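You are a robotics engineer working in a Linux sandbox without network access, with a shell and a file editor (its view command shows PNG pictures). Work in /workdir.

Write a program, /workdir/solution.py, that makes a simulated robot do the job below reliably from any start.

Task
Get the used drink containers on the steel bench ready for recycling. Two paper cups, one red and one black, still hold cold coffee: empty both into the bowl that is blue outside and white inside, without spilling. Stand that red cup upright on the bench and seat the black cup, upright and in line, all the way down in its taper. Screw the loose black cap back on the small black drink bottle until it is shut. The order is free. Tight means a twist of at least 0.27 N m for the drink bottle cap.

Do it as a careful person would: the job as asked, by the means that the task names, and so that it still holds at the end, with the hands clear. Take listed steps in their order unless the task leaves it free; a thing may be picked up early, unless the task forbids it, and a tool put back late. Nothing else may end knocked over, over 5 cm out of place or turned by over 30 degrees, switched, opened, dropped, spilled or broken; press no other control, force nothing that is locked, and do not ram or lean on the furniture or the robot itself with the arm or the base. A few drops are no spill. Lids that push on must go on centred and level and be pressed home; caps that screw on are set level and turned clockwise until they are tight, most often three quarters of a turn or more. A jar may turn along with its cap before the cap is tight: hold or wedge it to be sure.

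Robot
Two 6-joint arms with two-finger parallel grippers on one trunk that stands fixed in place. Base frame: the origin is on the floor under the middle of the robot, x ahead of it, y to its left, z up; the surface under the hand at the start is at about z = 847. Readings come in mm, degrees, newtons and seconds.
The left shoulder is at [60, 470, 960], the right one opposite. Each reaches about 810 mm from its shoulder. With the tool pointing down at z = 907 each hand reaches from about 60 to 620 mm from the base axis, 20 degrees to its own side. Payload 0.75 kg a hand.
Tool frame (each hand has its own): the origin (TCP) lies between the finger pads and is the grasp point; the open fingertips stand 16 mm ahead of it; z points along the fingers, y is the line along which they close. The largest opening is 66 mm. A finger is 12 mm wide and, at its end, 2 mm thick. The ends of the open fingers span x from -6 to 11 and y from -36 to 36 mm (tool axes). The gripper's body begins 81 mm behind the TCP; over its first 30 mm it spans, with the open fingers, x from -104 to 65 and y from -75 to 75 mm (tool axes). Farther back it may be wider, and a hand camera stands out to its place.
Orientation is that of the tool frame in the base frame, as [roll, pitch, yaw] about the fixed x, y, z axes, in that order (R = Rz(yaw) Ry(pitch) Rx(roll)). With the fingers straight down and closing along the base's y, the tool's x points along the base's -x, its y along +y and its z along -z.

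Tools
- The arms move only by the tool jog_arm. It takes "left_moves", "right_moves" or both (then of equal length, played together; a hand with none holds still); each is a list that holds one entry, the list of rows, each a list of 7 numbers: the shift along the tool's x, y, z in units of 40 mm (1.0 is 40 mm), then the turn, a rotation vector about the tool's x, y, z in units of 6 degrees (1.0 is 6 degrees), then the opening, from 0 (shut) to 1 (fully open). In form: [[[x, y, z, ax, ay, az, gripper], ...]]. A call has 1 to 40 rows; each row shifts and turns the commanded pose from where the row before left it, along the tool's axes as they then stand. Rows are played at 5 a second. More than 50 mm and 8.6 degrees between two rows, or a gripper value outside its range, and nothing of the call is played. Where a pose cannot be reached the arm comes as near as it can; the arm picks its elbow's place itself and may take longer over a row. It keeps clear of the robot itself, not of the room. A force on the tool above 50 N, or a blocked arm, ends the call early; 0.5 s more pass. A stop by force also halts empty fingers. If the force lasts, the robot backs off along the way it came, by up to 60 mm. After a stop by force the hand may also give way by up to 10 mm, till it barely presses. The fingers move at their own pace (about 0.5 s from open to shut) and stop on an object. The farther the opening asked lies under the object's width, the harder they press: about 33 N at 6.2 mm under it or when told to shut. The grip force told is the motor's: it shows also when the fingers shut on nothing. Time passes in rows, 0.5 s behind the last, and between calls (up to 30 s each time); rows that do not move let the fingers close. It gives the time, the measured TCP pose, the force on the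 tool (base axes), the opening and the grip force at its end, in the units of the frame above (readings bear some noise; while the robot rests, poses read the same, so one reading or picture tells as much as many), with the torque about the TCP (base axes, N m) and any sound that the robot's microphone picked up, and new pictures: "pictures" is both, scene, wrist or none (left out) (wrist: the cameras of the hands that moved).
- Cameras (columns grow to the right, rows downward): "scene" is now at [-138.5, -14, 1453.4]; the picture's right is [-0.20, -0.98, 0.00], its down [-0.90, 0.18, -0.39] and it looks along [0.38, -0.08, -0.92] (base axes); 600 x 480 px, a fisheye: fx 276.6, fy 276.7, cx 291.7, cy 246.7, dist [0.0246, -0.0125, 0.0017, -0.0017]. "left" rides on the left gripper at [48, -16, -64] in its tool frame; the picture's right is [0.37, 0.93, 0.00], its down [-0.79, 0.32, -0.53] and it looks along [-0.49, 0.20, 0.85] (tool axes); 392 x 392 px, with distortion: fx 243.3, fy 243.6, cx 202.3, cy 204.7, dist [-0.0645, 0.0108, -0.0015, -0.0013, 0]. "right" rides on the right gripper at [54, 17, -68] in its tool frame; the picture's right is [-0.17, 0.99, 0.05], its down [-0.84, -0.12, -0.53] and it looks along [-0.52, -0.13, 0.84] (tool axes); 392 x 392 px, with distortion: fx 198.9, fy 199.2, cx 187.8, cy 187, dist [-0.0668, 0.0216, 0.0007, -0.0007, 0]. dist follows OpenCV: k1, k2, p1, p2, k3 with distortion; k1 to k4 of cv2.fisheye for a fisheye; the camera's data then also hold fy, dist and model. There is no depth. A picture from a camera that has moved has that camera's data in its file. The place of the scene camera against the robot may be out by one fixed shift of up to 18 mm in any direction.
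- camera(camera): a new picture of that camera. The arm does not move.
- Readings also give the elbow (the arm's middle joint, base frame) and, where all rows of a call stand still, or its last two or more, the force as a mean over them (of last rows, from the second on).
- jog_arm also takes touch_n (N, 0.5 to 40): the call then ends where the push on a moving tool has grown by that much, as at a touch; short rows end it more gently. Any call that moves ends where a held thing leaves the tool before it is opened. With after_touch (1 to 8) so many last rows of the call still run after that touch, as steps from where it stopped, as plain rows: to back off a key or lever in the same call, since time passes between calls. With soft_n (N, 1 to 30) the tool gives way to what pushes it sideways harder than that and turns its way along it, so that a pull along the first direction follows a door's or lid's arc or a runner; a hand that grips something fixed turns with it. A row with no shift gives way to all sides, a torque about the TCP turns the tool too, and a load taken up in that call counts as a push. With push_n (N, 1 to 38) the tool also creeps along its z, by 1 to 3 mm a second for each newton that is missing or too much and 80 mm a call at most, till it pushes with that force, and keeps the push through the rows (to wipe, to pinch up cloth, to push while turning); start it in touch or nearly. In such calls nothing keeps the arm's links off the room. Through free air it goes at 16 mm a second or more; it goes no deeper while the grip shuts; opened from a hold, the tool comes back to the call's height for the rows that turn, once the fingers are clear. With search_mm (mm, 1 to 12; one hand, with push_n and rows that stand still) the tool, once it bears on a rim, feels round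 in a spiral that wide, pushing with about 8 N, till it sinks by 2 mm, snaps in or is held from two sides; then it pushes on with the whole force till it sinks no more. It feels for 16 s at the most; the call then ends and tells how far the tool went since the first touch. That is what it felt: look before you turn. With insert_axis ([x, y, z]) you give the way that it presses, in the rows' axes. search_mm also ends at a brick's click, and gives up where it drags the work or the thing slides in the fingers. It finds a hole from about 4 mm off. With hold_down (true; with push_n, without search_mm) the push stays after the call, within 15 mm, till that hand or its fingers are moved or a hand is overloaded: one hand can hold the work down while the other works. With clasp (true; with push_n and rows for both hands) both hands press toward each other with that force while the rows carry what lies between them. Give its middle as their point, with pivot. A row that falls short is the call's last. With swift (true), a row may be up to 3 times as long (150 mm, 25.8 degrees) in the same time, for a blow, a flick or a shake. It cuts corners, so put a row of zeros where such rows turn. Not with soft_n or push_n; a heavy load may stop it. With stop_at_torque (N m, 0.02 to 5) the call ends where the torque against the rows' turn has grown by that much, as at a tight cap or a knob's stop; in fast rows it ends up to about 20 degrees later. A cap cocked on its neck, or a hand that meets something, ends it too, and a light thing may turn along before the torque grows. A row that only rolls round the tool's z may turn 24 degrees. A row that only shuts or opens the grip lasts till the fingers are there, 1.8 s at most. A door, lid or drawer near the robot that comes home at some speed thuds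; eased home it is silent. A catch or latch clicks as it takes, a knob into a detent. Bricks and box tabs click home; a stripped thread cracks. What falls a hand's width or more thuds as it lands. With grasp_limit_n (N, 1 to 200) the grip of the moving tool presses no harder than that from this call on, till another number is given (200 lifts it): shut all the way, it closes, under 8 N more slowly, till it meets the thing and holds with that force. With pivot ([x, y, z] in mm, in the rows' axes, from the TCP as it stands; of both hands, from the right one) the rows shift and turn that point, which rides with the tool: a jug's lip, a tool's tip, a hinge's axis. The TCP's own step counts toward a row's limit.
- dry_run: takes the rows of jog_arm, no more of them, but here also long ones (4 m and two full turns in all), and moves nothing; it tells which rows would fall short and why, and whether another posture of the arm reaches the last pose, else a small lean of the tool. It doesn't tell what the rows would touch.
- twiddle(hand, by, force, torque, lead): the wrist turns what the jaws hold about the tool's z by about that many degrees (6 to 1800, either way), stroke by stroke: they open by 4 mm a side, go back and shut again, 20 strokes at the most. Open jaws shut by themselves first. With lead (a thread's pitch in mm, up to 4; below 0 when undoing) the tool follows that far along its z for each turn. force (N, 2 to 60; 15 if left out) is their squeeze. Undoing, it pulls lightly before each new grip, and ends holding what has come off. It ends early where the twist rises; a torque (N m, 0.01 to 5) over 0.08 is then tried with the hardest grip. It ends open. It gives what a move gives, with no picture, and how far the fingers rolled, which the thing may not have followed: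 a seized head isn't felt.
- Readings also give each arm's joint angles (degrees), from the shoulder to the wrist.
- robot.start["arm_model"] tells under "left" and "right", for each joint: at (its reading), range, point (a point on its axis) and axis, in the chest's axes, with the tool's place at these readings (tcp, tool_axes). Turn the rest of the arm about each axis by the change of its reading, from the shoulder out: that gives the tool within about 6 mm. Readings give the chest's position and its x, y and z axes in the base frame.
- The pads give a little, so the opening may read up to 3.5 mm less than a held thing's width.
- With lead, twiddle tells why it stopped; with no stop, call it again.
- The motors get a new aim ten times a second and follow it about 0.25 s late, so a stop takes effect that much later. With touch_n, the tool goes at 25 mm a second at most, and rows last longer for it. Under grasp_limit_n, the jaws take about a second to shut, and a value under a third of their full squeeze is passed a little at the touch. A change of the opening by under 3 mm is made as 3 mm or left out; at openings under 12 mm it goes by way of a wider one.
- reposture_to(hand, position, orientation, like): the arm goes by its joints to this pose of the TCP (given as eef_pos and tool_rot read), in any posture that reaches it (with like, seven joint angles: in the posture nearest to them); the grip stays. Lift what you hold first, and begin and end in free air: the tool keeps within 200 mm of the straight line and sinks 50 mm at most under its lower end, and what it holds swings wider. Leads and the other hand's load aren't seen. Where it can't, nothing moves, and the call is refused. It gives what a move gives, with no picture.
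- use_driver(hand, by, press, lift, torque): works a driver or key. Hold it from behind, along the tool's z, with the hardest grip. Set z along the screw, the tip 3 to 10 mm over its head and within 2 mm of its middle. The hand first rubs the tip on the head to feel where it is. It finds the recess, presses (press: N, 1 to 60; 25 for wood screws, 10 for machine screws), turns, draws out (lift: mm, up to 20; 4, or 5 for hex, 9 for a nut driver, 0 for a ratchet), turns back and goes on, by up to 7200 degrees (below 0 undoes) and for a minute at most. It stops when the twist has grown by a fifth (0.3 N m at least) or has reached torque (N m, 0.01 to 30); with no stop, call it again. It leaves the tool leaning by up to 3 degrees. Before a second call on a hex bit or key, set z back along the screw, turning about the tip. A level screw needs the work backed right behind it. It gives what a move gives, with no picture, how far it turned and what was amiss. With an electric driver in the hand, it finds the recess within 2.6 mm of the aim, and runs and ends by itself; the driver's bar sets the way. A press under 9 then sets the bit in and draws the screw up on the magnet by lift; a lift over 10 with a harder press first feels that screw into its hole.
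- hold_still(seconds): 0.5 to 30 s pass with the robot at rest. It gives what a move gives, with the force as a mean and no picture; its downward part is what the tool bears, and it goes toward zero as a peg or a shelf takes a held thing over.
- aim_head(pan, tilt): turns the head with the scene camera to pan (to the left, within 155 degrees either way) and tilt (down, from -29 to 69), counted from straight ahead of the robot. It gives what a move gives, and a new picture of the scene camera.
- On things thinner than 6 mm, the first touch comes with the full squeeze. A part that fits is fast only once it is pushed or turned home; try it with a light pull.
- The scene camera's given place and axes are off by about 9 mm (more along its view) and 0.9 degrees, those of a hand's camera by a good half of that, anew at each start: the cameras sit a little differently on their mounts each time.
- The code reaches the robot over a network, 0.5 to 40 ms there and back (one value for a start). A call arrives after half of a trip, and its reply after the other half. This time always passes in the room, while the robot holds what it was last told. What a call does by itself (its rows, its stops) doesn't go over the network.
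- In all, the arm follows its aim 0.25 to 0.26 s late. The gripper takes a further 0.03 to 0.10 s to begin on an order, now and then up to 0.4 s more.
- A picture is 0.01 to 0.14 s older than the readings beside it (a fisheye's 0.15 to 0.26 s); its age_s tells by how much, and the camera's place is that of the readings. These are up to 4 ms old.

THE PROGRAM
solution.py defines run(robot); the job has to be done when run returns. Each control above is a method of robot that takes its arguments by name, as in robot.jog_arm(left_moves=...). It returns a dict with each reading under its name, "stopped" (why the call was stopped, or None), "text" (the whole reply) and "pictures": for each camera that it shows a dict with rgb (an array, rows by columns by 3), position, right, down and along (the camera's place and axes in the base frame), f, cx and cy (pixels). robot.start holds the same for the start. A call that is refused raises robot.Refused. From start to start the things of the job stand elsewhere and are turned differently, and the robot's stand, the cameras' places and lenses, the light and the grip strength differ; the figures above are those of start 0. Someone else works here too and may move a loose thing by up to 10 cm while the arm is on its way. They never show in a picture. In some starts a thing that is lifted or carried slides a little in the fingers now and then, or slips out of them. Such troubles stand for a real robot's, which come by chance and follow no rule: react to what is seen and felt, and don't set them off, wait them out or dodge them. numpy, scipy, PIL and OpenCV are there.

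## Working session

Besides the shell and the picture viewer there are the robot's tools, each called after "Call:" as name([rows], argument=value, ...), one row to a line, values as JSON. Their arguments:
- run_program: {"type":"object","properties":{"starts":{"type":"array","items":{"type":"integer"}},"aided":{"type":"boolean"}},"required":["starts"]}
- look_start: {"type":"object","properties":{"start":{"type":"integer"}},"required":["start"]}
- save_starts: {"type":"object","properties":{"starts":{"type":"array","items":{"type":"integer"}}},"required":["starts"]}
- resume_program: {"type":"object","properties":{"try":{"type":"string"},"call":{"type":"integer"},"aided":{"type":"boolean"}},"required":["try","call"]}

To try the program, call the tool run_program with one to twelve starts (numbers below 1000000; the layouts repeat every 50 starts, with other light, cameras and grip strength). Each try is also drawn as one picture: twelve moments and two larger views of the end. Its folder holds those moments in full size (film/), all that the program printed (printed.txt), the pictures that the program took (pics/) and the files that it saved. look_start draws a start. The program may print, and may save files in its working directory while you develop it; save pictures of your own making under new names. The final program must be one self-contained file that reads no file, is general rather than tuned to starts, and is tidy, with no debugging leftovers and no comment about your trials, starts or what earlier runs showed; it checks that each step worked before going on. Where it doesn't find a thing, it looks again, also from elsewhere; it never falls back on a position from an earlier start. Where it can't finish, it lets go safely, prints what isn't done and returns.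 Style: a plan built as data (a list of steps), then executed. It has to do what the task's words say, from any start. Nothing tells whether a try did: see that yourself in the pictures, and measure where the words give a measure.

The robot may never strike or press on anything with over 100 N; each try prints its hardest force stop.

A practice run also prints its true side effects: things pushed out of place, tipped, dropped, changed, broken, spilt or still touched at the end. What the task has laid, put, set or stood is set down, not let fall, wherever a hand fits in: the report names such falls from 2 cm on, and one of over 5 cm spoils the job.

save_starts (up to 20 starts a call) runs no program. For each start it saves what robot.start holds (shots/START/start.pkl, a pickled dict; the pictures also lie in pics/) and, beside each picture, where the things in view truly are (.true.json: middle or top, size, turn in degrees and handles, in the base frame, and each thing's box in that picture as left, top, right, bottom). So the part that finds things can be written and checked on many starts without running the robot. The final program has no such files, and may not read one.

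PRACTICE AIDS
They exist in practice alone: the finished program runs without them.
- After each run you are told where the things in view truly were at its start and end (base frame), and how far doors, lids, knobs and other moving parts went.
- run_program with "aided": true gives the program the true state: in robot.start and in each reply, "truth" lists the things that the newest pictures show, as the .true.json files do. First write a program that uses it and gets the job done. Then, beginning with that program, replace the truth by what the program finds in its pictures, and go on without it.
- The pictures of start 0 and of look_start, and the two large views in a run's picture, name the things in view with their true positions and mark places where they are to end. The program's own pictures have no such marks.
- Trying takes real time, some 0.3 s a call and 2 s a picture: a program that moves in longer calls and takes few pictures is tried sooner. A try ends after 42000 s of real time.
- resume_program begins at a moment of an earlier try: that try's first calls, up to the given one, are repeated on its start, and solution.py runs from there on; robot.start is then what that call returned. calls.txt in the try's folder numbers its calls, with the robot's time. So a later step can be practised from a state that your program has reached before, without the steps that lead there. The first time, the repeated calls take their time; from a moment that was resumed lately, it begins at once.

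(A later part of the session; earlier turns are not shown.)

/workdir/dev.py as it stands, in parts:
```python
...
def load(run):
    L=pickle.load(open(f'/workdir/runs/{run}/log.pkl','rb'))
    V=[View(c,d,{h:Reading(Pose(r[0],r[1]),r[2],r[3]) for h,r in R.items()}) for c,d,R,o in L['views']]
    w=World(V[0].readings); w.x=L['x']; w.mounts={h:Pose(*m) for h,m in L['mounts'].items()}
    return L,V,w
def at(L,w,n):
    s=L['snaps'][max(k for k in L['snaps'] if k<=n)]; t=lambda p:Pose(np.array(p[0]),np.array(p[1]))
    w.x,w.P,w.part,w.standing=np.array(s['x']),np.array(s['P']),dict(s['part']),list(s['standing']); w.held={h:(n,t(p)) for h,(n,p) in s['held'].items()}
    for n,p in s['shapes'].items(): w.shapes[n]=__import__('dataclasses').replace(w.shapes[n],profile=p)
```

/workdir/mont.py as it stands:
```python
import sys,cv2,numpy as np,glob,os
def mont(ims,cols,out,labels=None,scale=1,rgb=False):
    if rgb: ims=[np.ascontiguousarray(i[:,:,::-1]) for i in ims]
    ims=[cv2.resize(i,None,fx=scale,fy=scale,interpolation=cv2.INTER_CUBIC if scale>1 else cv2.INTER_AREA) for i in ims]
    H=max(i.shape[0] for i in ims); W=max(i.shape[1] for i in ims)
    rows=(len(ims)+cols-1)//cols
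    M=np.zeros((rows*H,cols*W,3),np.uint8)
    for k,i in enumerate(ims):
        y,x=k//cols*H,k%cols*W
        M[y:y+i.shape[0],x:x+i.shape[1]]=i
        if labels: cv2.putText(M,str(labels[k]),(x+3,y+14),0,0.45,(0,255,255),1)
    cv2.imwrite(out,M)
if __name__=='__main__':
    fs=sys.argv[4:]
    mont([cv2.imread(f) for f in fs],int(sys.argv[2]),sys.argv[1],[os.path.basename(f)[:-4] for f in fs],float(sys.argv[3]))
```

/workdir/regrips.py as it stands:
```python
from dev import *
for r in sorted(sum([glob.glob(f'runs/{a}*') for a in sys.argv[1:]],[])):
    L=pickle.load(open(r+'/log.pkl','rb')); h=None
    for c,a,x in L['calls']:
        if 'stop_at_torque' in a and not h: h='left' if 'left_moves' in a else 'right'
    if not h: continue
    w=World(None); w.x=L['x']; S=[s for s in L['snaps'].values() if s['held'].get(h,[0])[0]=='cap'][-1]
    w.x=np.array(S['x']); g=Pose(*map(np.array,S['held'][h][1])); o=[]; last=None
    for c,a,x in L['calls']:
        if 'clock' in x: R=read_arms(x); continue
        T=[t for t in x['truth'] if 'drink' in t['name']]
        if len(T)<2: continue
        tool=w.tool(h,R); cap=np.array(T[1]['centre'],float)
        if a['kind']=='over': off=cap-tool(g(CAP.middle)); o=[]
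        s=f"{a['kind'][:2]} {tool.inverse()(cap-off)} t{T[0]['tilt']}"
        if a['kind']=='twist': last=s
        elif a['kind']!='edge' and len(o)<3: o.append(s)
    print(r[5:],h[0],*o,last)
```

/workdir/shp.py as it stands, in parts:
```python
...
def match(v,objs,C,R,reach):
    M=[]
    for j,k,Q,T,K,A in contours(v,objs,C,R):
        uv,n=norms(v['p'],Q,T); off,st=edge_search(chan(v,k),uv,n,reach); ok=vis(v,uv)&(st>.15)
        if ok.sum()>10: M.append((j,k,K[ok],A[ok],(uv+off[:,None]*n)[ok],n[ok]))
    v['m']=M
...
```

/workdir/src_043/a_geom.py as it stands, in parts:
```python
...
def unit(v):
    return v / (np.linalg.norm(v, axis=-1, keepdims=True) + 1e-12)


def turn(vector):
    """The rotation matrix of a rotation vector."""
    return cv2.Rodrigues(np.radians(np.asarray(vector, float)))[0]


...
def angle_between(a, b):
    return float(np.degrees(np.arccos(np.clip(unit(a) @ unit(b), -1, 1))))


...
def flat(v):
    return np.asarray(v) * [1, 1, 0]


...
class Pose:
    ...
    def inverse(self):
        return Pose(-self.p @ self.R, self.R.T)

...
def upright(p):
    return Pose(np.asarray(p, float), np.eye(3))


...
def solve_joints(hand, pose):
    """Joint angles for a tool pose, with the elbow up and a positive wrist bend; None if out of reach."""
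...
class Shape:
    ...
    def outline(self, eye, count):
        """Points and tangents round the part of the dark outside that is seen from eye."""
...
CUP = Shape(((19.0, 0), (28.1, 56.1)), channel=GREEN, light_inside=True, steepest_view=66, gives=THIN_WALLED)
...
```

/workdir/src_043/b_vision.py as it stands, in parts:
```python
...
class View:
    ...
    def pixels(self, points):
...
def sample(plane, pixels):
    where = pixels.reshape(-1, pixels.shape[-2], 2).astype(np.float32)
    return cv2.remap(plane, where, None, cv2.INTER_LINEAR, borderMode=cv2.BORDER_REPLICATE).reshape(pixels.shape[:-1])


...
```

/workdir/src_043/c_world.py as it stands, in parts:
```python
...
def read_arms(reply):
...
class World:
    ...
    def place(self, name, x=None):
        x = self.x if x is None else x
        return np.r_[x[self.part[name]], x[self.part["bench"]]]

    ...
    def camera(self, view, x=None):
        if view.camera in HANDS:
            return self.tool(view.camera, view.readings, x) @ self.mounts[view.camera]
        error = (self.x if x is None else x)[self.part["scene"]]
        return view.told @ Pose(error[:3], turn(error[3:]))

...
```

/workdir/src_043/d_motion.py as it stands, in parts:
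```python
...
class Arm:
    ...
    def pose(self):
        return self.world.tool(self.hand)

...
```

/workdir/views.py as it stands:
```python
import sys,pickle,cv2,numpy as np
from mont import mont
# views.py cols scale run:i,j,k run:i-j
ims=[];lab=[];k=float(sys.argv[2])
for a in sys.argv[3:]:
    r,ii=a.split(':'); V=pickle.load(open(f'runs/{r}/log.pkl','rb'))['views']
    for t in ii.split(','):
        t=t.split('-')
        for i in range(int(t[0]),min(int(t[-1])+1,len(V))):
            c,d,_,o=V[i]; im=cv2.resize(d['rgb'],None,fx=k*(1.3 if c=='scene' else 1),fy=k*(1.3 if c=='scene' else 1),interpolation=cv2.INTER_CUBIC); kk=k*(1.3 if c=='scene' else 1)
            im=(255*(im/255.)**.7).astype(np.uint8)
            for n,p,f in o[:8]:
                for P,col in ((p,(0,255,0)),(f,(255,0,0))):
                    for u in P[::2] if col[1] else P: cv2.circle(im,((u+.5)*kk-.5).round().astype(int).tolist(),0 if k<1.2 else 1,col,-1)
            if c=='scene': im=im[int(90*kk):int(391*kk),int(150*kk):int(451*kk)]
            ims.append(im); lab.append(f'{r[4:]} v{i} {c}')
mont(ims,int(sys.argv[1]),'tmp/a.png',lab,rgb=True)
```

```bash
cd /workdir && sed 's/  */ /g' runs/043_start116/out.txt | awk '/ turned /,/STEP .* stand the bottle/' | grep -v "sight" | cut -c1-140 | head -50; python3 regrips.py 043; python3 views.py 4 1 043_start114:38-39,41 043_start128:35
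```

```text
 turned 6.24 v71 TRUE cap-bottle [ 0.0 0.0 80.0] yaw 54.0 -154.0 tilt 0 1 est err [-4.4 4.2 1.1]
STEP 229 tighten the cap
 c230 t362 w2287/46 r 2r z1016.6 F [5.9 6.3 3.2] gap 43.60 0.10 
 c231 t363 w2288/46 l 2r {'grasp_limit_n': 7} z936.1 F [-0.1 2.4 5.8] gap 55.50 0.10 
 c232 t371 w2299/46 r 39r z1014.0 F [-2.3 -1.7 1.5] gap 43.60 0.10 
 c233 t372 w2300/46 r 1r z1017.6 F [-11.5 -12.4 -6.6] gap 43.60 0.10 
 settle right [0.2 0.1 2.0] 0.66 [ 0.1 -0.4 0.1 -0.2 0.1 -0.1]
 c234 t373 w2302/46 r 1r z1016.4 F [-10.9 -13.5 -6.4] gap 43.60 0.10 
 settle right [1.1 1.3 0.7] 0.34 [ 0.1 -0.1 0.0 -0.2 0.4 -0.1]
 c235 t374 w2303/46 r 1r z1013.7 F [13.5 15.4 3.5] gap 43.60 0.10 
 settle right [ 0.4 1.0 -2.0] 0.45 [ 0.1 -0.3 0.3 -0.2 0.2 -0.1]
 c236 t374 w2303/46 r 1r z1015.7 F [13.2 15.3 4.6] gap 43.60 0.00 
 settle right [-0.8 -0.3 0.0] 0.33 [ 0.1 -0.6 0.5 -0.2 0.2 -0.1]
 c237 t375 w2306/46 r 2r {'grasp_limit_n': 30} z1015.6 F [10.2 10.2 0.4] gap 29.00 33.40 
 regrip v72 TRUE cap-bottle [ 0.0 0.0 80.0] yaw 54.0 -154.0 tilt 0 0 est err [-0.8 3.2 1.1]
 c239 t377 w2309/46 r 4r z1015.7 F [ 8.6 9.0 18.0] gap 29.10 32.70 
 c240 t387 w2333/46 r 40r {'stop_at_torque': 0.09} z1014.2 F [ 9.4 6.2 18.6] gap 29.10 32.70 
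 stroke 120.20 0.16 v73 TRUE cap-bottle [-2.0 0.0 78.0] yaw -25.0 -70.0 tilt 1 2 est err [-2.8 6.2 1.1]
 c242 t389 w2337/46 r 4r z1021.1 F [-10.4 -11.7 -7.2] gap 29.10 32.80 
 c243 t390 w2339/46 r 2r z1021.7 F [-10.7 -13.0 -6.6] gap 44.10 0.10 
 c244 t391 w2342/46 l 2r {'grasp_limit_n': 7} z935.7 F [-0.4 3.9 3.6] gap 45.60 4.70 
 c245 t399 w2358/46 r 35r z1022.2 F [-8.9 -8.3 -4.4] gap 44.10 0.00 
 c246 t400 w2359/46 r 2r z1016.3 F [-10.7 -13.6 -6.9] gap 44.10 0.10 
 settle right [-1.1 0.2 0.7] 0.33 [ 0.1 -0.6 0.5 -0.2 0.2 -0.1]
 c247 t400 w2361/46 r 1r z1015.6 F [-11.9 -13.7 -5.8] gap 44.10 0.10 
 settle right [-0.2 0.5 -0.0] 0.24 [ 0.0 -0.4 0.4 -0.2 0.2 -0.1]
 c248 t402 w2363/46 r 2r {'grasp_limit_n': 30} z1015.5 F [-10.8 -12.4 0.5] gap 27.00 32.20 
 regrip v74 TRUE cap-bottle [-8.0 -2.0 78.0] yaw -25.0 -69.0 tilt 6 6 est err [ 2.2 5.2 -7.9]
 c250 t403 w2367/46 r 4r z1008.0 F [ 8.1 8.9 21.9] gap 27.00 32.70 
 c251 t405 w2371/46 r 40r {'stop_at_torque': 0.09} z1007.9 F [3.3 4.3 6.9] gap 27.00 32.90 stopped in row 4 (right hand): the torque grew by
 stroke -131.60 -0.17 v75 TRUE cap-bottle [-7.0 1.0 78.0] yaw -38.0 -93.0 tilt 5 6 est err [1.2 4.2 0.1]
 c253 t406 w2375/46 l 2r {'grasp_limit_n': 22} z928.8 F [ 1.6 -4.1 -0.8] gap 40.60 19.00 
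 c254 t407 w2378/46 r 4r z1007.7 F [ 6.9 7.8 24.3] gap 26.90 33.20 
 c255 t408 w2379/46 r 1r z1007.6 F [ 4.0 2.8 20.5] gap 26.90 32.90 
 twist -131.00 0.29 26.90 v76 TRUE cap-bottle [-6.0 1.0 78.0] yaw -38.0 -94.0 tilt 5 5 est err [0.2 4.2 0.1]
 c257 t408 w2382/46 r 1r z1007.8 F [-0.6 -3.6 16.0] gap 26.90 32.70 
 twist -129.90 0.64 26.90 v77 TRUE cap-bottle [-6.0 1.0 78.0] yaw -38.0 -94.0 tilt 5 5 est err [0.2 4.2 0.1]
 c259 t410 w2387/46 r 4r z1007.6 F [-10.2 -14.2 -0.8] gap 26.90 33.10 
 c260 t412 w2391/46 r 2r z1007.5 F [3.3 3.5 1.8] gap 47.80 0.00 
 c261 t413 w2394/46 r 5r z1053.2 F [-0.2 0.9 -8.0] gap 47.80 0.00 
 c262 t414 w2396/46 l 2r z928.3 F [-0.7 -1.5 -1.1] gap 64.50 0.00 
 c263 t416 w2400/46 l 8r z940.2 F [ 3.2 -18.5 -9.0] gap 64.50 0.00 
STEP 263 stand the bottle near its old place
043_start108 l ov [ 1.0  0.2 11.3] t0 tu [ 1.2 -0.1 10.3] t1 re [ 5.0 -0.2 10.6] t0 tw [-0.3  0.1 10.3] t0
043_start112 r ov [ 0.8 -0.2 12.9] t0 tu [ 0.2  0.0 12.3] t1 re [ 4.9  0.7 12.0] t0 tw [ 3.6 -0.6 10.4] t0
043_start114 r ov [ 1.4 -0.1 11.8] t0 tu [-0.4 -0.7 11.8] t1 re [ 4.1  0.4 11.2] t0 tw [ 5.5 -0.9 10.5] t1
043_start116 r ov [ 0.9 -0.2 11.7] t0 tu [-0.1  1.3 11.2] t0 re [ 4.2  0.9 10.2] t0 tw [-8.5  0.9  3.1] t5
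043_start120 r ov [ 2.5 -0.2 12.1] t0 tu [ 1.0 -0.1 12.7] t0 re [ 1.7  0.8 11.5] t0 tw [ 2.5 -1.3  9.4] t0
043_start127 r ov [ 1.1 -0.1 11.5] t0 tu [-0.5 -1.1 11.3] t0 re [ 1.4  0.4 10.9] t0 tw [ 2.1  0.2 10.8] t2
043_start128 r ov [ 1.5 -0.2 11.8] t0 tu [ 1.2 -0.3 11.1] t0 re [ 3.5 -0.3  9.6] t0 tw [3.7 0.9 6.1] t0
043_start129 r ov [ 0.5 -0.5 12.1] t0 tu [ 1.1  0.6 12.6] t0 re [ 3.2  1.1 10.7] t1 tw [ 1.5 -0.2 11.1] t0
043_start130 r ov [ 1.0 -0.1 12.7] t0 tu [ 0.2  0.4 12.1] t0 re [ 2.8  0.6 11.1] t0 tw [ 5.1  0.3 12.1] t0
043_start159 l ov [ 1.8  0.1 13.2] t0 tu [ 0.9  0.3 13.0] t0 re [ 2.4  0.4 12.2] t0 tw [ 2.5 -0.7 11.9] t0
043_start84 r ov [ 0.1 -0.2 13.6] t0 tu [ 0.2 -1.1 13.6] t1 re [ 4.3 -0.3 12.5] t0 tw [ 4.7 -0.9 11.6] t1
043_start85 r ov [ 0.5 -0.2 12.1] t0 tu [ 0.5 -0.0 11.5] t0 re [ 2.1 -0.5 11.2] t0 tw [ 3.0 -0.3  7.4] t1
```

View /workdir/tmp/a.png

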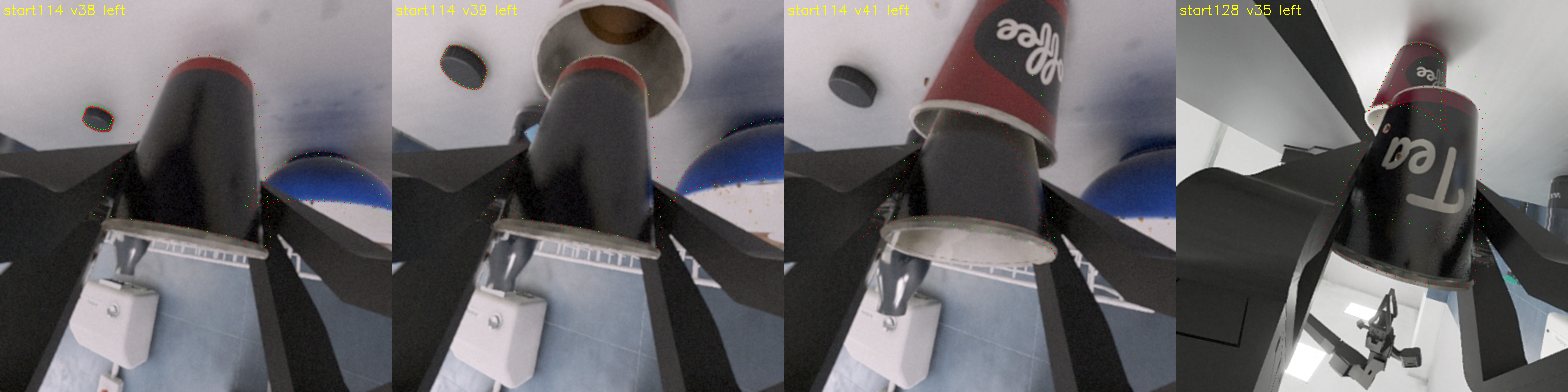

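```bash
cd /workdir && cat > /tmp/u.py <<'E'
import re,sys,glob
for R in sorted(glob.glob('runs/04[123]_*')):
    L=[re.sub(r' +',' ',l) for l in open(R+'/out.txt')]
    C=[m for m in (re.match(r' c(\d+) t\d+ \S+ ([lr]) (\d+)r (.*?)z([\d.]+) F \[(.*?)\] gap ([\d.]+) ([\d.]+)',l) for l in L) if m]
    o=[]
    for h in 'lr':
        D=[m for m in C if m[2]==h]
        for a,b,c in zip(D,D[1:],D[2:]):
            if b[3]=='4' and float(b[8])>25 and float(c[7])>40: o.append('%.1f(Fz %s)'%(float(b[5])-float(a[5]),b[6].split()[2]))
    print(R[5:],*o,end=' | ')
print()
for R in sorted(glob.glob('runs/03[0134]_*')+glob.glob('runs/043_*')):
    L=[re.sub(r' +',' ',l) for l in open(R+'/out.txt')]
    on=False;o=''
    for l in L:
        if l.startswith('STEP'): on='put the black' in l; seq=[]
        if on:
            if re.match(r' c\d+ picture v\d+ (left|right)',l): seq.append('-')
            m=re.match(r' sight v\d+ (left|right) red cup ag (\S+) seen (\S+)',l)
            if m: seq[-1]='M' if 'MISS' in l else 'S'
            if l.startswith(' nested'): o+=' '+''.join(seq[-2:])+re.sub(r'.* ','',l.strip())[:-1]
    print(R[5:8]+R[14:],o,end=' | ')
E
python3 /tmp/u.py
```

```text
041_start26 0.3(Fz -0.8) | 041_start34 0.7(Fz -0.6) | 041_start35 0.5(Fz 0.0) | 041_start36 6.8(Fz -10.0) 0.3(Fz -2.5) | 041_start39 0.4(Fz -0.4) 0.4(Fz -4.1) | 041_start53 0.2(Fz 0.5) 0.4(Fz -7.2) | 041_start56 0.3(Fz -2.3) | 041_start58 | 041_start61 0.5(Fz 0.0) | 041_start77 0.2(Fz -1.1) | 041_start81 0.2(Fz -0.3) 0.5(Fz -6.1) | 041_start82 0.3(Fz 0.9) 0.4(Fz -1.7) | 042_start56 0.5(Fz 0.5) 0.4(Fz -3.7) | 042_start61 0.2(Fz -2.6) | 043_start108 8.3(Fz -9.7) 0.5(Fz -2.6) | 043_start112 0.3(Fz -0.3) | 043_start114 0.5(Fz 0.0) | 043_start116 6.9(Fz -7.2) -0.2(Fz -0.8) | 043_start120 0.2(Fz 0.8) | 043_start127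 7.1(Fz -6.9) 0.4(Fz -3.1) | 043_start128 0.3(Fz -0.8) | 043_start129 0.1(Fz -2.5) | 043_start130 0.2(Fz -0.1) 0.4(Fz -9.5) | 043_start159 0.1(Fz 0.0) | 043_start84 0.4(Fz -2.1) | 043_start85 0.6(Fz -1.0) | 
03018  -S2.6 | 03019  SS1.2 | 03023  -S-2.3 | 03024  --4.1 | 03025  -S3.1 | 03026  --4.5 | 03036  -S1.1 | 03037  ---0.6 | 03038  -S0.5 | 03039  -S2.1 ---0.1 | 03052  SS-0.4 | 03058  --2.0 | 0310  -S-1.3 | 03120  -S0.3 | 03128  SS1.2 | 03129  --0.5 | 03133  -S2.7 | 03134  -S-1.2 | 03155  SM-1.7 | 03157  -S3.2 | 03159  --2.6 | 03161  ---0.9 | 03164  -S2.7 | 03171  -S1.7 | 03334  -S1.3 | 03335  -S3.4 | 03351  -S2.1 | 03357  -S1.3 | 03358  --2.5 | 03359  --1.6 | 03360  --1.0 | 03363  -S3.8 | 03365  -S0.9 | 03366  -S0.8 | 03372  -S-0.4 | 03382  SS0.8 | 034105  SM-0.5 | 034109  -M0.3 | 03434  -S3.3 | 03435  -S2.7 | 03453  ---0.2 | 03454  --2.8 | 03456  --1.4 | 03462  S--1.2 | 03467  -S-1.2 | 03477  --1.4 | 03480  -S0.2 | 03481  -S1.5 | 043108  --4.0 | 043112  -S0.6 | 043114  --7.9 --6.0 | 043116  --1.1 | 043120  -S2.1 | 043127  -S2.5 | 043128  SS2.0 SS1.1 | 043129  --1.8 | 043130  -S1.6 | 043159  ---1.1 | 04384  -S1.1 | 04385  --0.5 | 
```

```bash
cd /workdir && cat > /tmp/u.py <<'E'
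from dev import *
for r in ['043_start116','043_start127','043_start130','041_start39']:
    L=pickle.load(open(f'runs/{r}/log.pkl','rb')); print(r)
    h='right'; cmd=None; out=[]
    for c,a,x in L['calls']:
        if 'clock' not in x: continue
        R=read_arms(x)[h]
        if a.get('hand')==h: cmd=Pose(np.array(a['position']),Rotation.from_euler('xyz',a['orientation'],degrees=True).as_matrix())
        if h+'_moves' in a and cmd is not None:
            for row in a[h+'_moves'][0]: cmd=cmd@Pose(np.array(row[:3])*40,turn(np.array(row[3:6])*6))
            if x['stopped']: cmd=R.pose
            out.append((a.get('stop_at_torque'),f"{c} {len(a[h+'_moves'][0])}r z{R.pose.p[2]} cmd-meas {(cmd.p-R.pose.p).round(1)} dq {(solve_joints(h,cmd)-R.joints).round(2)} F {x[h+'_contact_force']} gap {R.gap} {'STOP' if x['stopped'] else ''}"))
    i=[k for k,o in enumerate(out) if o[0]==.09][0]
    for o in out[i-2:i+3]: print('  ',o[1])
E
PYTHONPATH=. python3 /tmp/u.py | sed 's/  */ /g'
```

```text
Traceback (most recent call last):
  File "/tmp/u.py", line 1, in <module>
    from dev import *
  File "/workdir/dev.py", line 2, in <module>
    import re,glob,pickle,sys,time,geo
  File "/workdir/geo.py", line 1, in <module>
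    import numpy as np, cv2, pickle, json
ModuleNotFoundError: No module named 'cv2'
```

```bash
cd /workdir && echo "PP=$PYTHONPATH"; cp /tmp/u.py tmp_u.py && python3 tmp_u.py | sed 's/  */ /g'; rm tmp_u.py
```

```text
043_start116
 jog_arm 2r z1015.6 cmd-meas [-3.0 -2.4 19.3] dq [ 0.2 -2.7 0.3 -0.0 -0.1 0.0] F [10.2, 10.2, 0.4] gap 29.0 
 jog_arm 4r z1015.7 cmd-meas [-1.7 -0.8 -0.8] dq [ 0.1 -0.5 0.8 0.1 -0.6 0.7] F [8.6, 9.0, 18.0] gap 29.1 
 jog_arm 40r z1014.2 cmd-meas [-4.0 1.7 -2.1] dq [ 0.4 -0.2 0.7 0.3 -0.4 0.9] F [9.4, 6.2, 18.6] gap 29.1 
 jog_arm 4r z1021.1 cmd-meas [-1.4 1.2 8.0] dq [ 0.2 -0.4 -0.8 0.1 0.7 -0.4] F [-10.4, -11.7, -7.2] gap 29.1 
 jog_arm 2r z1021.7 cmd-meas [-0.7 1.1 7.4] dq [ 0.1 -0.4 -0.7 0.1 0.5 -0.3] F [-10.7, -13.0, -6.6] gap 44.1 
043_start127
 jog_arm 2r z1019.0 cmd-meas [-1.3 0.1 20.9] dq [ 0.2 -2.5 -0.4 -0.1 -0.2 0.2] F [3.0, 3.5, 0.1] gap 29.6 
 jog_arm 4r z1018.5 cmd-meas [-2.5 0.2 1.4] dq [ 0.2 -0.7 0.8 0.1 -0.7 0.5] F [9.1, 10.9, 15.9] gap 29.6 
 jog_arm 40r z1017.3 cmd-meas [-3.6 0.0 -0.3] dq [ 0.2 -0.5 0.8 0.3 -0.4 0.5] F [10.8, 11.6, 18.0] gap 29.6 
 jog_arm 4r z1024.4 cmd-meas [-0.4 1.0 9.6] dq [ 0.0 -0.8 -0.7 0.1 0.2 -0.5] F [-10.1, -13.1, -6.9] gap 29.6 
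 jog_arm 2r z1026.1 cmd-meas [-0.2 1.0 7.9] dq [ 0.0 -0.8 -0.4 0.1 -0.1 -0.2] F [-9.9, -13.2, -6.9] gap 43.7 
043_start130
 jog_arm 2r z1023.7 cmd-meas [0.3 0.3 3.6] dq [ 0.1 -0.3 -0.2 -0.2 -0.1 0.4] F [-6.8, -11.6, 0.2] gap 29.3 
 jog_arm 4r z1023.5 cmd-meas [ 0.0 -1.1 -16.1] dq [-0.0 0.8 1.9 -0.1 -1.4 0.4] F [5.5, 11.0, 28.4] gap 29.3 
 jog_arm 40r z1022.2 cmd-meas [ -3.9 0.7 -17.4] dq [ 0.3 1.2 1.4 0.4 -0.6 1.0] F [9.4, 11.3, 30.9] gap 29.3 
 jog_arm 4r z1022.4 cmd-meas [-3.6 0.9 -0.7] dq [ 0.3 -0.0 0.2 0.2 0.1 -0.3] F [-8.7, -16.5, -0.1] gap 29.3 
 jog_arm 2r z1022.3 cmd-meas [-3.2 0.8 -0.6] dq [ 0.3 -0.0 0.2 0.2 0.1 -0.3] F [-3.4, -5.5, -3.1] gap 44.3 
041_start39
 jog_arm 2r z1034.8 cmd-meas [0.1 0.2 4.4] dq [-0.1 -0.5 -0.1 0.2 -0.2 -0.1] F [-9.3, -19.4, -3.4] gap 29.2 
 jog_arm 4r z1034.1 cmd-meas [ 0.1 0.1 -14.9] dq [-0.1 1.0 1.1 0.2 -0.7 0.2] F [6.4, 11.2, 26.8] gap 29.2 
 jog_arm 40r z1032.2 cmd-meas [ -2.0 1.7 -15.8] dq [ 0.3 1.5 0.6 0.1 -0.2 0.8] F [7.8, 9.0, 29.3] gap 29.2 
 jog_arm 4r z1032.6 cmd-meas [-0.6 0.8 0.7] dq [ 0.1 0.5 -0.9 0.1 0.8 -0.6] F [-7.1, -15.8, -0.4] gap 29.2 
 jog_arm 2r z1028.7 cmd-meas [-0.2 1.3 4.6] dq [ 0.1 -0.1 -0.8 0.1 0.3 -0.3] F [-3.0, -6.6, -0.2] gap 44.2 
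```

```bash
cd /workdir && cat dev.py && cat t_bottle.py | head -30 && grep -n "steepest_view\|mirrored_under" src/*.py | head
```

```text
import os; os.environ['OMP_NUM_THREADS']='1'; os.environ['OPENBLAS_NUM_THREADS']='1'
import re,glob,pickle,sys,time,geo
from mont import mont
exec(''.join(open(f).read() for f in sorted(glob.glob('/workdir/src/*.py'))))
np.set_printoptions(precision=1,suppress=True,linewidth=200,floatmode='fixed')
EV=[]
def trace(*a): EV.append(a)
def true_places(T):
    o={}
    for t in T:
        n={'used paper cup':'black cup' if 'red cup' in o else 'red cup','used bowl':'bowl','empty drink bottle':'bottle','drink bottle cap':'cap'}.get(t['name'])
        if n: o[n]=np.array(t['centre'],float)-Z*SHAPES[n].height/2
    return o
def draw(view,items,mask=None,k=2):
    im=cv2.resize(view.data['rgb'],None,fx=k,fy=k,interpolation=cv2.INTER_CUBIC)
    if mask is not None: im[cv2.resize(mask,None,fx=k,fy=k)<.5,2]|=96
    for shape,pose,c in items:
        for p in view.pixels(pose(shape.outline(pose.inverse().p,60)[0])): cv2.circle(im,((p+.5)*k-.5).round().astype(int).tolist(),1,c,-1)
    return im
def load(run):
    L=pickle.load(open(f'/workdir/runs/{run}/log.pkl','rb'))
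    V=[View(c,d,{h:Reading(Pose(r[0],r[1]),r[2],r[3]) for h,r in R.items()}) for c,d,R,o in L['views']]
    w=World(V[0].readings); w.x=L['x']; w.mounts={h:Pose(*m) for h,m in L['mounts'].items()}
    return L,V,w
def at(L,w,n):
    s=L['snaps'][max(k for k in L['snaps'] if k<=n)]; t=lambda p:Pose(np.array(p[0]),np.array(p[1]))
    w.x,w.P,w.part,w.standing=np.array(s['x']),np.array(s['P']),dict(s['part']),list(s['standing']); w.held={h:(n,t(p)) for h,(n,p) in s['held'].items()}
    for n,p in s['shapes'].items(): w.shapes[n]=__import__('dataclasses').replace(w.shapes[n],profile=p)
from dev import *
import dev, multiprocessing as mp
_fe = dev.find_edges
def two_sided(weight):
    def fe(plane, pixels, normals, reach):
        steps = np.arange(-reach - 1, reach + 1.01, 0.5)
        lines = pixels[:, None] + steps[None, :, None] * normals[:, None]
        beside = (normals[:, ::-1] * [1, -1])[:, None]
        shade = sum(sample(plane, lines + k * beside) for k in (-1, 0, 1)) / 3
        rise = shade[:, 2:] - shade[:, :-2]; rise = np.maximum(rise, -weight * rise)
        strength = (2 * rise / (shade[:, 2:] + shade[:, :-2] + 30))[:, 1:-1]
        peak = (rise[:, 1:-1] >= rise[:, 2:]) & (rise[:, 1:-1] > rise[:, :-2]) & (strength > 0.09)
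        merit = peak * np.minimum(strength, 0.3) * np.exp(-0.5 * (steps[2:-2] / reach) ** 2)
        best, rows = merit.argmax(1), np.arange(len(pixels))
        a, b, c = (rise[rows, best + k] for k in range(3))
        offset = steps[best + 2] + np.clip(0.25 * (a - c) / np.minimum(a - 2 * b + c, -1e-6), -0.5, 0.5)
        return pixels + offset[:, None] * normals, peak.any(1)
    return fe
def one(run):
    L, V, w = load(run); out = []; G = np.random.default_rng(1)
    txt = open(f'runs/{run}/out.txt').read()
    if 'set the cap' not in txt: return out
    truth = None; calls = [c for c in L['calls'] if 'clock' in c[2]]; k = -1; on = False
    for line in txt.split('\n'):
        on |= 'set the cap' in line
        if re.match(r'  c\d+ t\d+', line):
            k += 1
            for t in calls[k][2].get('truth', []):
                if t['name'] == 'empty drink bottle': truth = t
        m = re.match(r'  c(\d+) picture v(\d+) (left|right)', line)
src/a_geom.py:187:    steepest_view: float
src/a_geom.py:188:    mirrored_under: float = -90.0
src/a_geom.py:236:CUP = Shape(((19.0, 0), (28.1, 56.1)), channel=GREEN, light_inside=True, steepest_view=66, gives=THIN_WALLED)
src/a_geom.py:238:             channel=RED, light_inside=True, steepest_view=54, vagueness=3.0)
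src/a_geom.py:240:               channel=GREEN, light_inside=False, steepest_view=84, gives=THIN_WALLED, swings=(0,))
src/a_geom.py:241:CAP = Shape(((14.8, 0), (15.0, 11.5)), channel=GREEN, light_inside=False, steepest_view=90, mirrored_under=24)
src/b_vision.py:214:        if angle_between(pose(shape.middle), Z) > 65 or 90 - angle_between(eye, Z) > shape.steepest_view:
src/c_world.py:168:        if angle_between(middle, Z) > 60 or elevation > shape.steepest_view:
src/c_world.py:179:        noise *= 30 if elevation < shape.mirrored_under else shape.vagueness
```

```bash
cd /workdir && cat > t_standoff.py <<'E'
from dev import *
import collections
res=collections.defaultdict(list)
for r in sorted(glob.glob('runs/043_*')+glob.glob('runs/034_*')):
    L,V,w=load(r[5:]); on=False; last=None
    for l in open(r+'/out.txt'):
        if l.startswith('STEP'): on='put the black' in l
        m=re.match(r' +c(\d+) picture v(\d+) (left|right)',l)
        if on and m: last=m
        if on and 'nested' in l: break
    at(L,w,int(last[1])); v=V[int(last[2])]; h=v.camera; w.readings=v.readings
    tool=w.tool(h); ahead=unit(flat(tool.axis)); p0=w.place('red cup')
    for d,b in [(0,0),(35,0),(73,0)]+[(d,b) for d in (55,73) for b in (-65,-45,-25,25,45,65)]:
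        w.x[w.part['red cup']]=(p0+turn(Z*b)@ahead*d)[:2]
        pose=w.camera(v).inverse()@upright(w.place('red cup')); eye=pose.inverse().p
        mask=w.mask(v,'red cup',w.place('red cup')+CUP.middle)
        res[h,d,b].append((angle_between(pose(CUP.middle),Z),90-angle_between(eye,Z),100*sample(mask,v.pixels(pose(CUP.outline(eye,40)[0]))).mean()))
for k in sorted(res):
    a=np.array(res[k]); print(k,len(a),'ang',a[:,0].max().round(),'elev',a[:,1].max().round(),'vis',np.percentile(a[:,2],[0,50,100]).round())
E
python3 t_standoff.py
```

```text
('left', 0, 0) 23 ang 46.0 elev 60.0 vis [ 8.0 60.0 82.0]
('left', 35, 0) 23 ang 36.0 elev 50.0 vis [30.0 52.0 68.0]
('left', 55, -65) 23 ang 47.0 elev 51.0 vis [23.0 65.0 91.0]
('left', 55, -45) 23 ang 41.0 elev 48.0 vis [35.0 65.0 80.0]
('left', 55, -25) 23 ang 35.0 elev 46.0 vis [38.0 59.0 75.0]
('left', 55, 25) 23 ang 32.0 elev 45.0 vis [16.0 52.0 64.0]
('left', 55, 45) 23 ang 35.0 elev 47.0 vis [52.0 65.0 70.0]
('left', 55, 65) 23 ang 40.0 elev 49.0 vis [55.0 75.0 87.0]
('left', 73, -65) 23 ang 48.0 elev 48.0 vis [28.0 68.0 99.0]
('left', 73, -45) 23 ang 41.0 elev 45.0 vis [23.0 80.0 95.0]
('left', 73, -25) 23 ang 34.0 elev 43.0 vis [44.0 60.0 75.0]
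('left', 73, 0) 23 ang 28.0 elev 41.0 vis [ 0.0 14.0 55.0]
('left', 73, 25) 23 ang 29.0 elev 42.0 vis [ 0.0 44.0 60.0]
('left', 73, 45) 23 ang 33.0 elev 43.0 vis [52.0 64.0 75.0]
('left', 73, 65) 23 ang 39.0 elev 45.0 vis [ 53.0  95.0 100.0]
('right', 0, 0) 1 ang 42.0 elev 52.0 vis [55.0 55.0 55.0]
('right', 35, 0) 1 ang 32.0 elev 42.0 vis [50.0 50.0 50.0]
('right', 55, -65) 1 ang 40.0 elev 41.0 vis [41.0 41.0 41.0]
('right', 55, -45) 1 ang 34.0 elev 39.0 vis [73.0 73.0 73.0]
('right', 55, -25) 1 ang 30.0 elev 38.0 vis [60.0 60.0 60.0]
('right', 55, 25) 1 ang 30.0 elev 39.0 vis [58.0 58.0 58.0]
('right', 55, 45) 1 ang 34.0 elev 41.0 vis [59.0 59.0 59.0]
('right', 55, 65) 1 ang 40.0 elev 44.0 vis [58.0 58.0 58.0]
('right', 73, -65) 1 ang 40.0 elev 38.0 vis [52.0 52.0 52.0]
('right', 73, -45) 1 ang 33.0 elev 36.0 vis [72.0 72.0 72.0]
('right', 73, -25) 1 ang 28.0 elev 35.0 vis [58.0 58.0 58.0]
('right', 73, 0) 1 ang 25.0 elev 34.0 vis [40.0 40.0 40.0]
('right', 73, 25) 1 ang 28.0 elev 36.0 vis [72.0 72.0 72.0]
('right', 73, 45) 1 ang 34.0 elev 38.0 vis [71.0 71.0 71.0]
('right', 73, 65) 1 ang 41.0 elev 41.0 vis [58.0 58.0 58.0]
```

Call:
run_program(starts=[36,116,127,130,34,35,77,61,82,53], aided=true)

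```text
start 36: the program ran to its end; ended at 254 s after 166 calls; force stops 0; side effects: litter bottle was pushed out of place; picture: runs/044_start36/film.png
truly, at the start (base frame, mm): used paper cup middle [266.0, -55.0, 872.0], turned -69.0 degrees; used bowl middle [517.0, -148.0, 877.0], turned 3.0 degrees; steel bench top top [636.0, 400.0, 843.0], turned -94.0 degrees; used paper cup middle [358.0, 171.0, 872.0], turned 53.0 degrees; empty drink bottle middle [540.0, -352.0, 924.0], turned -137.0 degrees; drink bottle cap middle [363.0, -168.0, 849.0], turned -146.0 degrees
truly, at the end (base frame, mm): used paper cup middle [266.0, -55.0, 872.0], turned -69.0 degrees; used bowl middle [517.0, -148.0, 877.0], turned 3.0 degrees; steel bench top top [636.0, 400.0, 843.0], turned -94.0 degrees; used paper cup middle [358.0, 171.0, 872.0], turned 53.0 degrees; empty drink bottle middle [287.0, -176.0, 924.0], turned -9.0 degrees; drink bottle cap middle [287.0, -176.0, 1002.0], turned -94.0 degrees; used fork middle [510.0, 238.0, 854.0], turned -91.0 degrees
truly, parts that move: dryer start button slides from 0 (shut) to 4 (open) mm: -0 at the start, -0 to -0 on the way, -0 at the end
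All steps are done.

start 116: the program ran to its end; ended at 231 s after 158 calls; force stops 0; side effects: none; picture: runs/044_start116/film.png
truly, at the start (base frame, mm): used paper cup middle [417.0, -89.0, 874.0], turned -69.0 degrees; used bowl middle [553.0, 11.0, 879.0], turned 22.0 degrees; steel bench top top [639.0, 407.0, 845.0], turned -89.0 degrees; used paper cup middle [387.0, 253.0, 874.0], turned 152.0 degrees; empty drink bottle middle [615.0, -150.0, 926.0], turned 68.0 degrees; drink bottle cap middle [413.0, -183.0, 851.0], turned -115.0 degrees; used fork middle [531.0, 306.0, 856.0], turned -53.0 degrees
truly, at the end (base frame, mm): used paper cup middle [417.0, -89.0, 874.0], turned -69.0 degrees; used bowl middle [553.0, 11.0, 879.0], turned 22.0 degrees; steel bench top top [639.0, 407.0, 845.0], turned -89.0 degrees; used paper cup middle [387.0, 253.0, 874.0], turned 152.0 degrees; empty drink bottle middle [355.0, -122.0, 926.0], turned 157.0 degrees; drink bottle cap middle [355.0, -122.0, 1004.0], turned -18.0 degrees; used fork middle [531.0, 306.0, 856.0], turned -53.0 degrees
All steps are done.

start 127: the program ran to its end; ended at 229 s after 153 calls; force stops 0; side effects: none; picture: runs/044_start127/film.png
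truly, at the start (base frame, mm): used paper cup middle [321.0, 31.0, 875.0], turned -158.0 degrees; used bowl middle [476.0, 28.0, 880.0], turned -7.0 degrees; steel bench top top [635.0, 426.0, 846.0], turned -90.0 degrees; used paper cup middle [340.0, 132.0, 875.0], turned -178.0 degrees; empty drink bottle middle [452.0, -119.0, 927.0], turned 166.0 degrees; drink bottle cap middle [385.0, -168.0, 852.0], turned -129.0 degrees; used fork middle [461.0, 321.0, 857.0], turned -123.0 degrees; used teaspoon middle [548.0, 274.0, 853.0], turned -111.0 degrees
truly, at the end (base frame, mm): used paper cup middle [321.0, 31.0, 875.0], turned -158.0 degrees; used bowl middle [476.0, 28.0, 880.0], turned -7.0 degrees; steel bench top top [635.0, 426.0, 846.0], turned -90.0 degrees; used paper cup middle [340.0, 132.0, 875.0], turned -178.0 degrees; empty drink bottle middle [326.0, -78.0, 927.0], turned 58.0 degrees; used fork middle [461.0, 321.0, 857.0], turned -123.0 degrees; drink bottle cap middle [326.0, -78.0, 1005.0], turned -3.0 degrees; used teaspoon middle [548.0, 274.0, 853.0], turned -111.0 degrees
All steps are done.

start 130: the program ran to its end; ended at 248 s after 154 calls; force stops 0; side effects: none; picture: runs/044_start130/film.png
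truly, at the start (base frame, mm): used paper cup middle [377.0, 59.0, 881.0], turned 110.0 degrees; used bowl middle [505.0, 46.0, 886.0], turned 161.0 degrees; steel bench top top [630.0, 439.0, 852.0], turned -90.0 degrees; used paper cup middle [360.0, 213.0, 881.0], turned 168.0 degrees; empty drink bottle middle [536.0, -213.0, 933.0], turned 174.0 degrees; drink bottle cap middle [379.0, -160.0, 858.0], turned -58.0 degrees
truly, at the end (base frame, mm): used paper cup middle [377.0, 59.0, 881.0], turned 110.0 degrees; used bowl middle [505.0, 46.0, 886.0], turned 161.0 degrees; steel bench top top [630.0, 439.0, 852.0], turned -90.0 degrees; used paper cup middle [360.0, 213.0, 881.0], turned 168.0 degrees; empty drink bottle middle [327.0, -82.0, 933.0], turned 118.0 degrees; used fork middle [505.0, 370.0, 862.0], turned -112.0 degrees; drink bottle cap middle [327.0, -82.0, 1011.0], turned 8.0 degrees
All steps are done.

start 34: the program ran to its end; ended at 257 s after 176 calls; force stops 0; side effects: none; picture: runs/044_start34/film.png
truly, at the start (base frame, mm): used paper cup middle [370.0, -148.0, 873.0], turned 147.0 degrees; used bowl middle [552.0, 81.0, 878.0], turned 102.0 degrees; steel bench top top [616.0, 451.0, 844.0], turned -84.0 degrees; used paper cup middle [375.0, 158.0, 873.0], turned -6.0 degrees; empty drink bottle middle [540.0, -210.0, 925.0], turned -45.0 degrees; drink bottle cap middle [444.0, -166.0, 850.0], turned -103.0 degrees; used fork middle [526.0, 286.0, 854.0], turned -97.0 degrees
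truly, at the end (base frame, mm): used paper cup middle [358.0, -108.0, 873.0], turned 167.0 degrees; used bowl middle [552.0, 81.0, 878.0], turned 102.0 degrees; steel bench top top [616.0, 451.0, 844.0], turned -84.0 degrees; used paper cup middle [375.0, 158.0, 873.0], turned -6.0 degrees; empty drink bottle middle [369.0, -215.0, 925.0], turned -30.0 degrees; drink bottle cap middle [369.0, -215.0, 1003.0], turned -106.0 degrees; used fork middle [526.0, 286.0, 854.0], turned -97.0 degrees
All steps are done.

start 35: the program ran to its end; ended at 228 s after 142 calls; force stops 0; side effects: none; picture: runs/044_start35/film.png
truly, at the start (base frame, mm): used paper cup middle [284.0, 48.0, 877.0], turned -81.0 degrees; used bowl middle [442.0, -62.0, 882.0], turned -67.0 degrees; steel bench top top [620.0, 395.0, 848.0], turned -92.0 degrees; used paper cup middle [376.0, 280.0, 877.0], turned 179.0 degrees; empty drink bottle middle [568.0, -153.0, 929.0], turned -87.0 degrees; drink bottle cap middle [356.0, -178.0, 854.0], turned -127.0 degrees; used fork middle [520.0, 327.0, 859.0], turned -115.0 degrees
truly, at the end (base frame, mm): used paper cup middle [284.0, 48.0, 877.0], turned -81.0 degrees; used bowl middle [442.0, -62.0, 882.0], turned -67.0 degrees; steel bench top top [620.0, 395.0, 848.0], turned -92.0 degrees; used paper cup middle [376.0, 280.0, 877.0], turned 179.0 degrees; empty drink bottle middle [302.0, -79.0, 929.0], turned -170.0 degrees; used fork middle [520.0, 327.0, 859.0], turned -115.0 degrees; drink bottle cap middle [302.0, -79.0, 1007.0], turned -154.0 degrees
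truly, parts that move: steel bench drawer slides from 0 (shut) to 605 (open) mm: 0 at the start, 0 to 0 on the way, 0 at the end; dryer start button slides from 0 (shut) to 4 (open) mm: -0 at the start, -0 to -0 on the way, -0 at the end
All steps are done.

start 77: the program ran to its end; ended at 225 s after 155 calls; force stops 0; side effects: none; picture: runs/044_start77/film.png
truly, at the start (base frame, mm): used paper cup middle [321.0, 31.0, 875.0], turned -158.0 degrees; used bowl middle [476.0, 28.0, 880.0], turned -7.0 degrees; steel bench top top [635.0, 426.0, 846.0], turned -90.0 degrees; used paper cup middle [340.0, 132.0, 875.0], turned -178.0 degrees; empty drink bottle middle [452.0, -119.0, 927.0], turned 166.0 degrees; drink bottle cap middle [385.0, -168.0, 852.0], turned -129.0 degrees; used fork middle [461.0, 321.0, 857.0], turned -123.0 degrees; used teaspoon middle [548.0, 274.0, 853.0], turned -111.0 degrees
truly, at the end (base frame, mm): used paper cup middle [321.0, 31.0, 875.0], turned -158.0 degrees; used bowl middle [476.0, 28.0, 880.0], turned -7.0 degrees; steel bench top top [635.0, 426.0, 846.0], turned -90.0 degrees; used paper cup middle [340.0, 132.0, 875.0], turned -178.0 degrees; empty drink bottle middle [316.0, -79.0, 927.0], turned 100.0 degrees; used fork middle [461.0, 321.0, 857.0], turned -123.0 degrees; drink bottle cap middle [316.0, -79.0, 1005.0], turned -79.0 degrees; used teaspoon middle [548.0, 274.0, 853.0], turned -111.0 degrees
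All steps are done.

start 61: the program ran to its end; ended at 214 s after 168 calls; force stops 0; side effects: none; picture: runs/044_start61/film.png
truly, at the start (base frame, mm): used paper cup middle [515.0, 90.0, 882.0], turned 68.0 degrees; used bowl middle [535.0, 267.0, 887.0], turned 169.0 degrees; steel bench top top [617.0, 669.0, 853.0], turned -85.0 degrees; used paper cup middle [369.0, 197.0, 882.0], turned 166.0 degrees; empty drink bottle middle [542.0, -8.0, 934.0], turned 54.0 degrees; drink bottle cap middle [434.0, 49.0, 859.0], turned -137.0 degrees
truly, at the end (base frame, mm): used paper cup middle [515.0, 90.0, 882.0], turned 68.0 degrees; used bowl middle [535.0, 267.0, 887.0], turned 169.0 degrees; steel bench top top [617.0, 669.0, 853.0], turned -85.0 degrees; used paper cup middle [369.0, 197.0, 882.0], turned 166.0 degrees; empty drink bottle middle [346.0, 118.0, 934.0], turned 71.0 degrees; drink bottle cap middle [346.0, 118.0, 1012.0], turned 172.0 degrees; used fork middle [523.0, 469.0, 864.0], turned -83.0 degrees; used teaspoon middle [615.0, 498.0, 860.0], turned -80.0 degrees
All steps are done.

start 82: the program ran to its end; ended at 240 s after 153 calls; force stops 0; side effects: none; picture: runs/044_start82/film.png
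truly, at the start (base frame, mm): used paper cup middle [372.0, -37.0, 887.0], turned -6.0 degrees; used bowl middle [519.0, -20.0, 892.0], turned 166.0 degrees; steel bench top top [652.0, 393.0, 858.0], turned -92.0 degrees; used paper cup middle [431.0, 179.0, 887.0], turned -70.0 degrees; empty drink bottle middle [386.0, -257.0, 939.0], turned -135.0 degrees; drink bottle cap middle [376.0, -180.0, 864.0], turned -110.0 degrees; used fork middle [478.0, 264.0, 869.0], turned -45.0 degrees
truly, at the end (base frame, mm): used paper cup middle [372.0, -37.0, 887.0], turned -6.0 degrees; used bowl middle [519.0, -20.0, 892.0], turned 166.0 degrees; steel bench top top [652.0, 393.0, 858.0], turned -92.0 degrees; used paper cup middle [431.0, 179.0, 887.0], turned -70.0 degrees; empty drink bottle middle [334.0, -102.0, 939.0], turned -145.0 degrees; drink bottle cap middle [334.0, -102.0, 1017.0], turned -121.0 degrees; used fork middle [478.0, 264.0, 869.0], turned -45.0 degrees
truly, parts that move: steel bench drawer slides from 0 (shut) to 605 (open) mm: 0 at the start, 0 to 0 on the way, 0 at the end
All steps are done.

start 53: the program ran to its end; ended at 260 s after 187 calls; force stops 0; side effects: none; picture: runs/044_start53/film.png
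truly, at the start (base frame, mm): used paper cup middle [364.0, -37.0, 888.0], turned 166.0 degrees; used bowl middle [501.0, 147.0, 893.0], turned -172.0 degrees; steel bench top top [597.0, 476.0, 859.0], turned -87.0 degrees; used paper cup middle [309.0, 114.0, 888.0], turned -91.0 degrees; empty drink bottle middle [435.0, -44.0, 940.0], turned 174.0 degrees; drink bottle cap middle [377.0, -128.0, 865.0], turned -78.0 degrees; used fork middle [448.0, 394.0, 870.0], turned -68.0 degrees; used teaspoon middle [549.0, 413.0, 866.0], turned -85.0 degrees
truly, at the end (base frame, mm): used paper cup middle [364.0, -37.0, 888.0], turned 166.0 degrees; used bowl middle [501.0, 147.0, 893.0], turned -172.0 degrees; steel bench top top [597.0, 476.0, 859.0], turned -87.0 degrees; used paper cup middle [309.0, 114.0, 888.0], turned -91.0 degrees; empty drink bottle middle [318.0, -98.0, 940.0], turned 180.0 degrees; used fork middle [448.0, 394.0, 870.0], turned -68.0 degrees; used teaspoon middle [549.0, 413.0, 866.0], turned -85.0 degrees; drink bottle cap middle [318.0, -98.0, 1018.0], turned 31.0 degrees
All steps are done.
```

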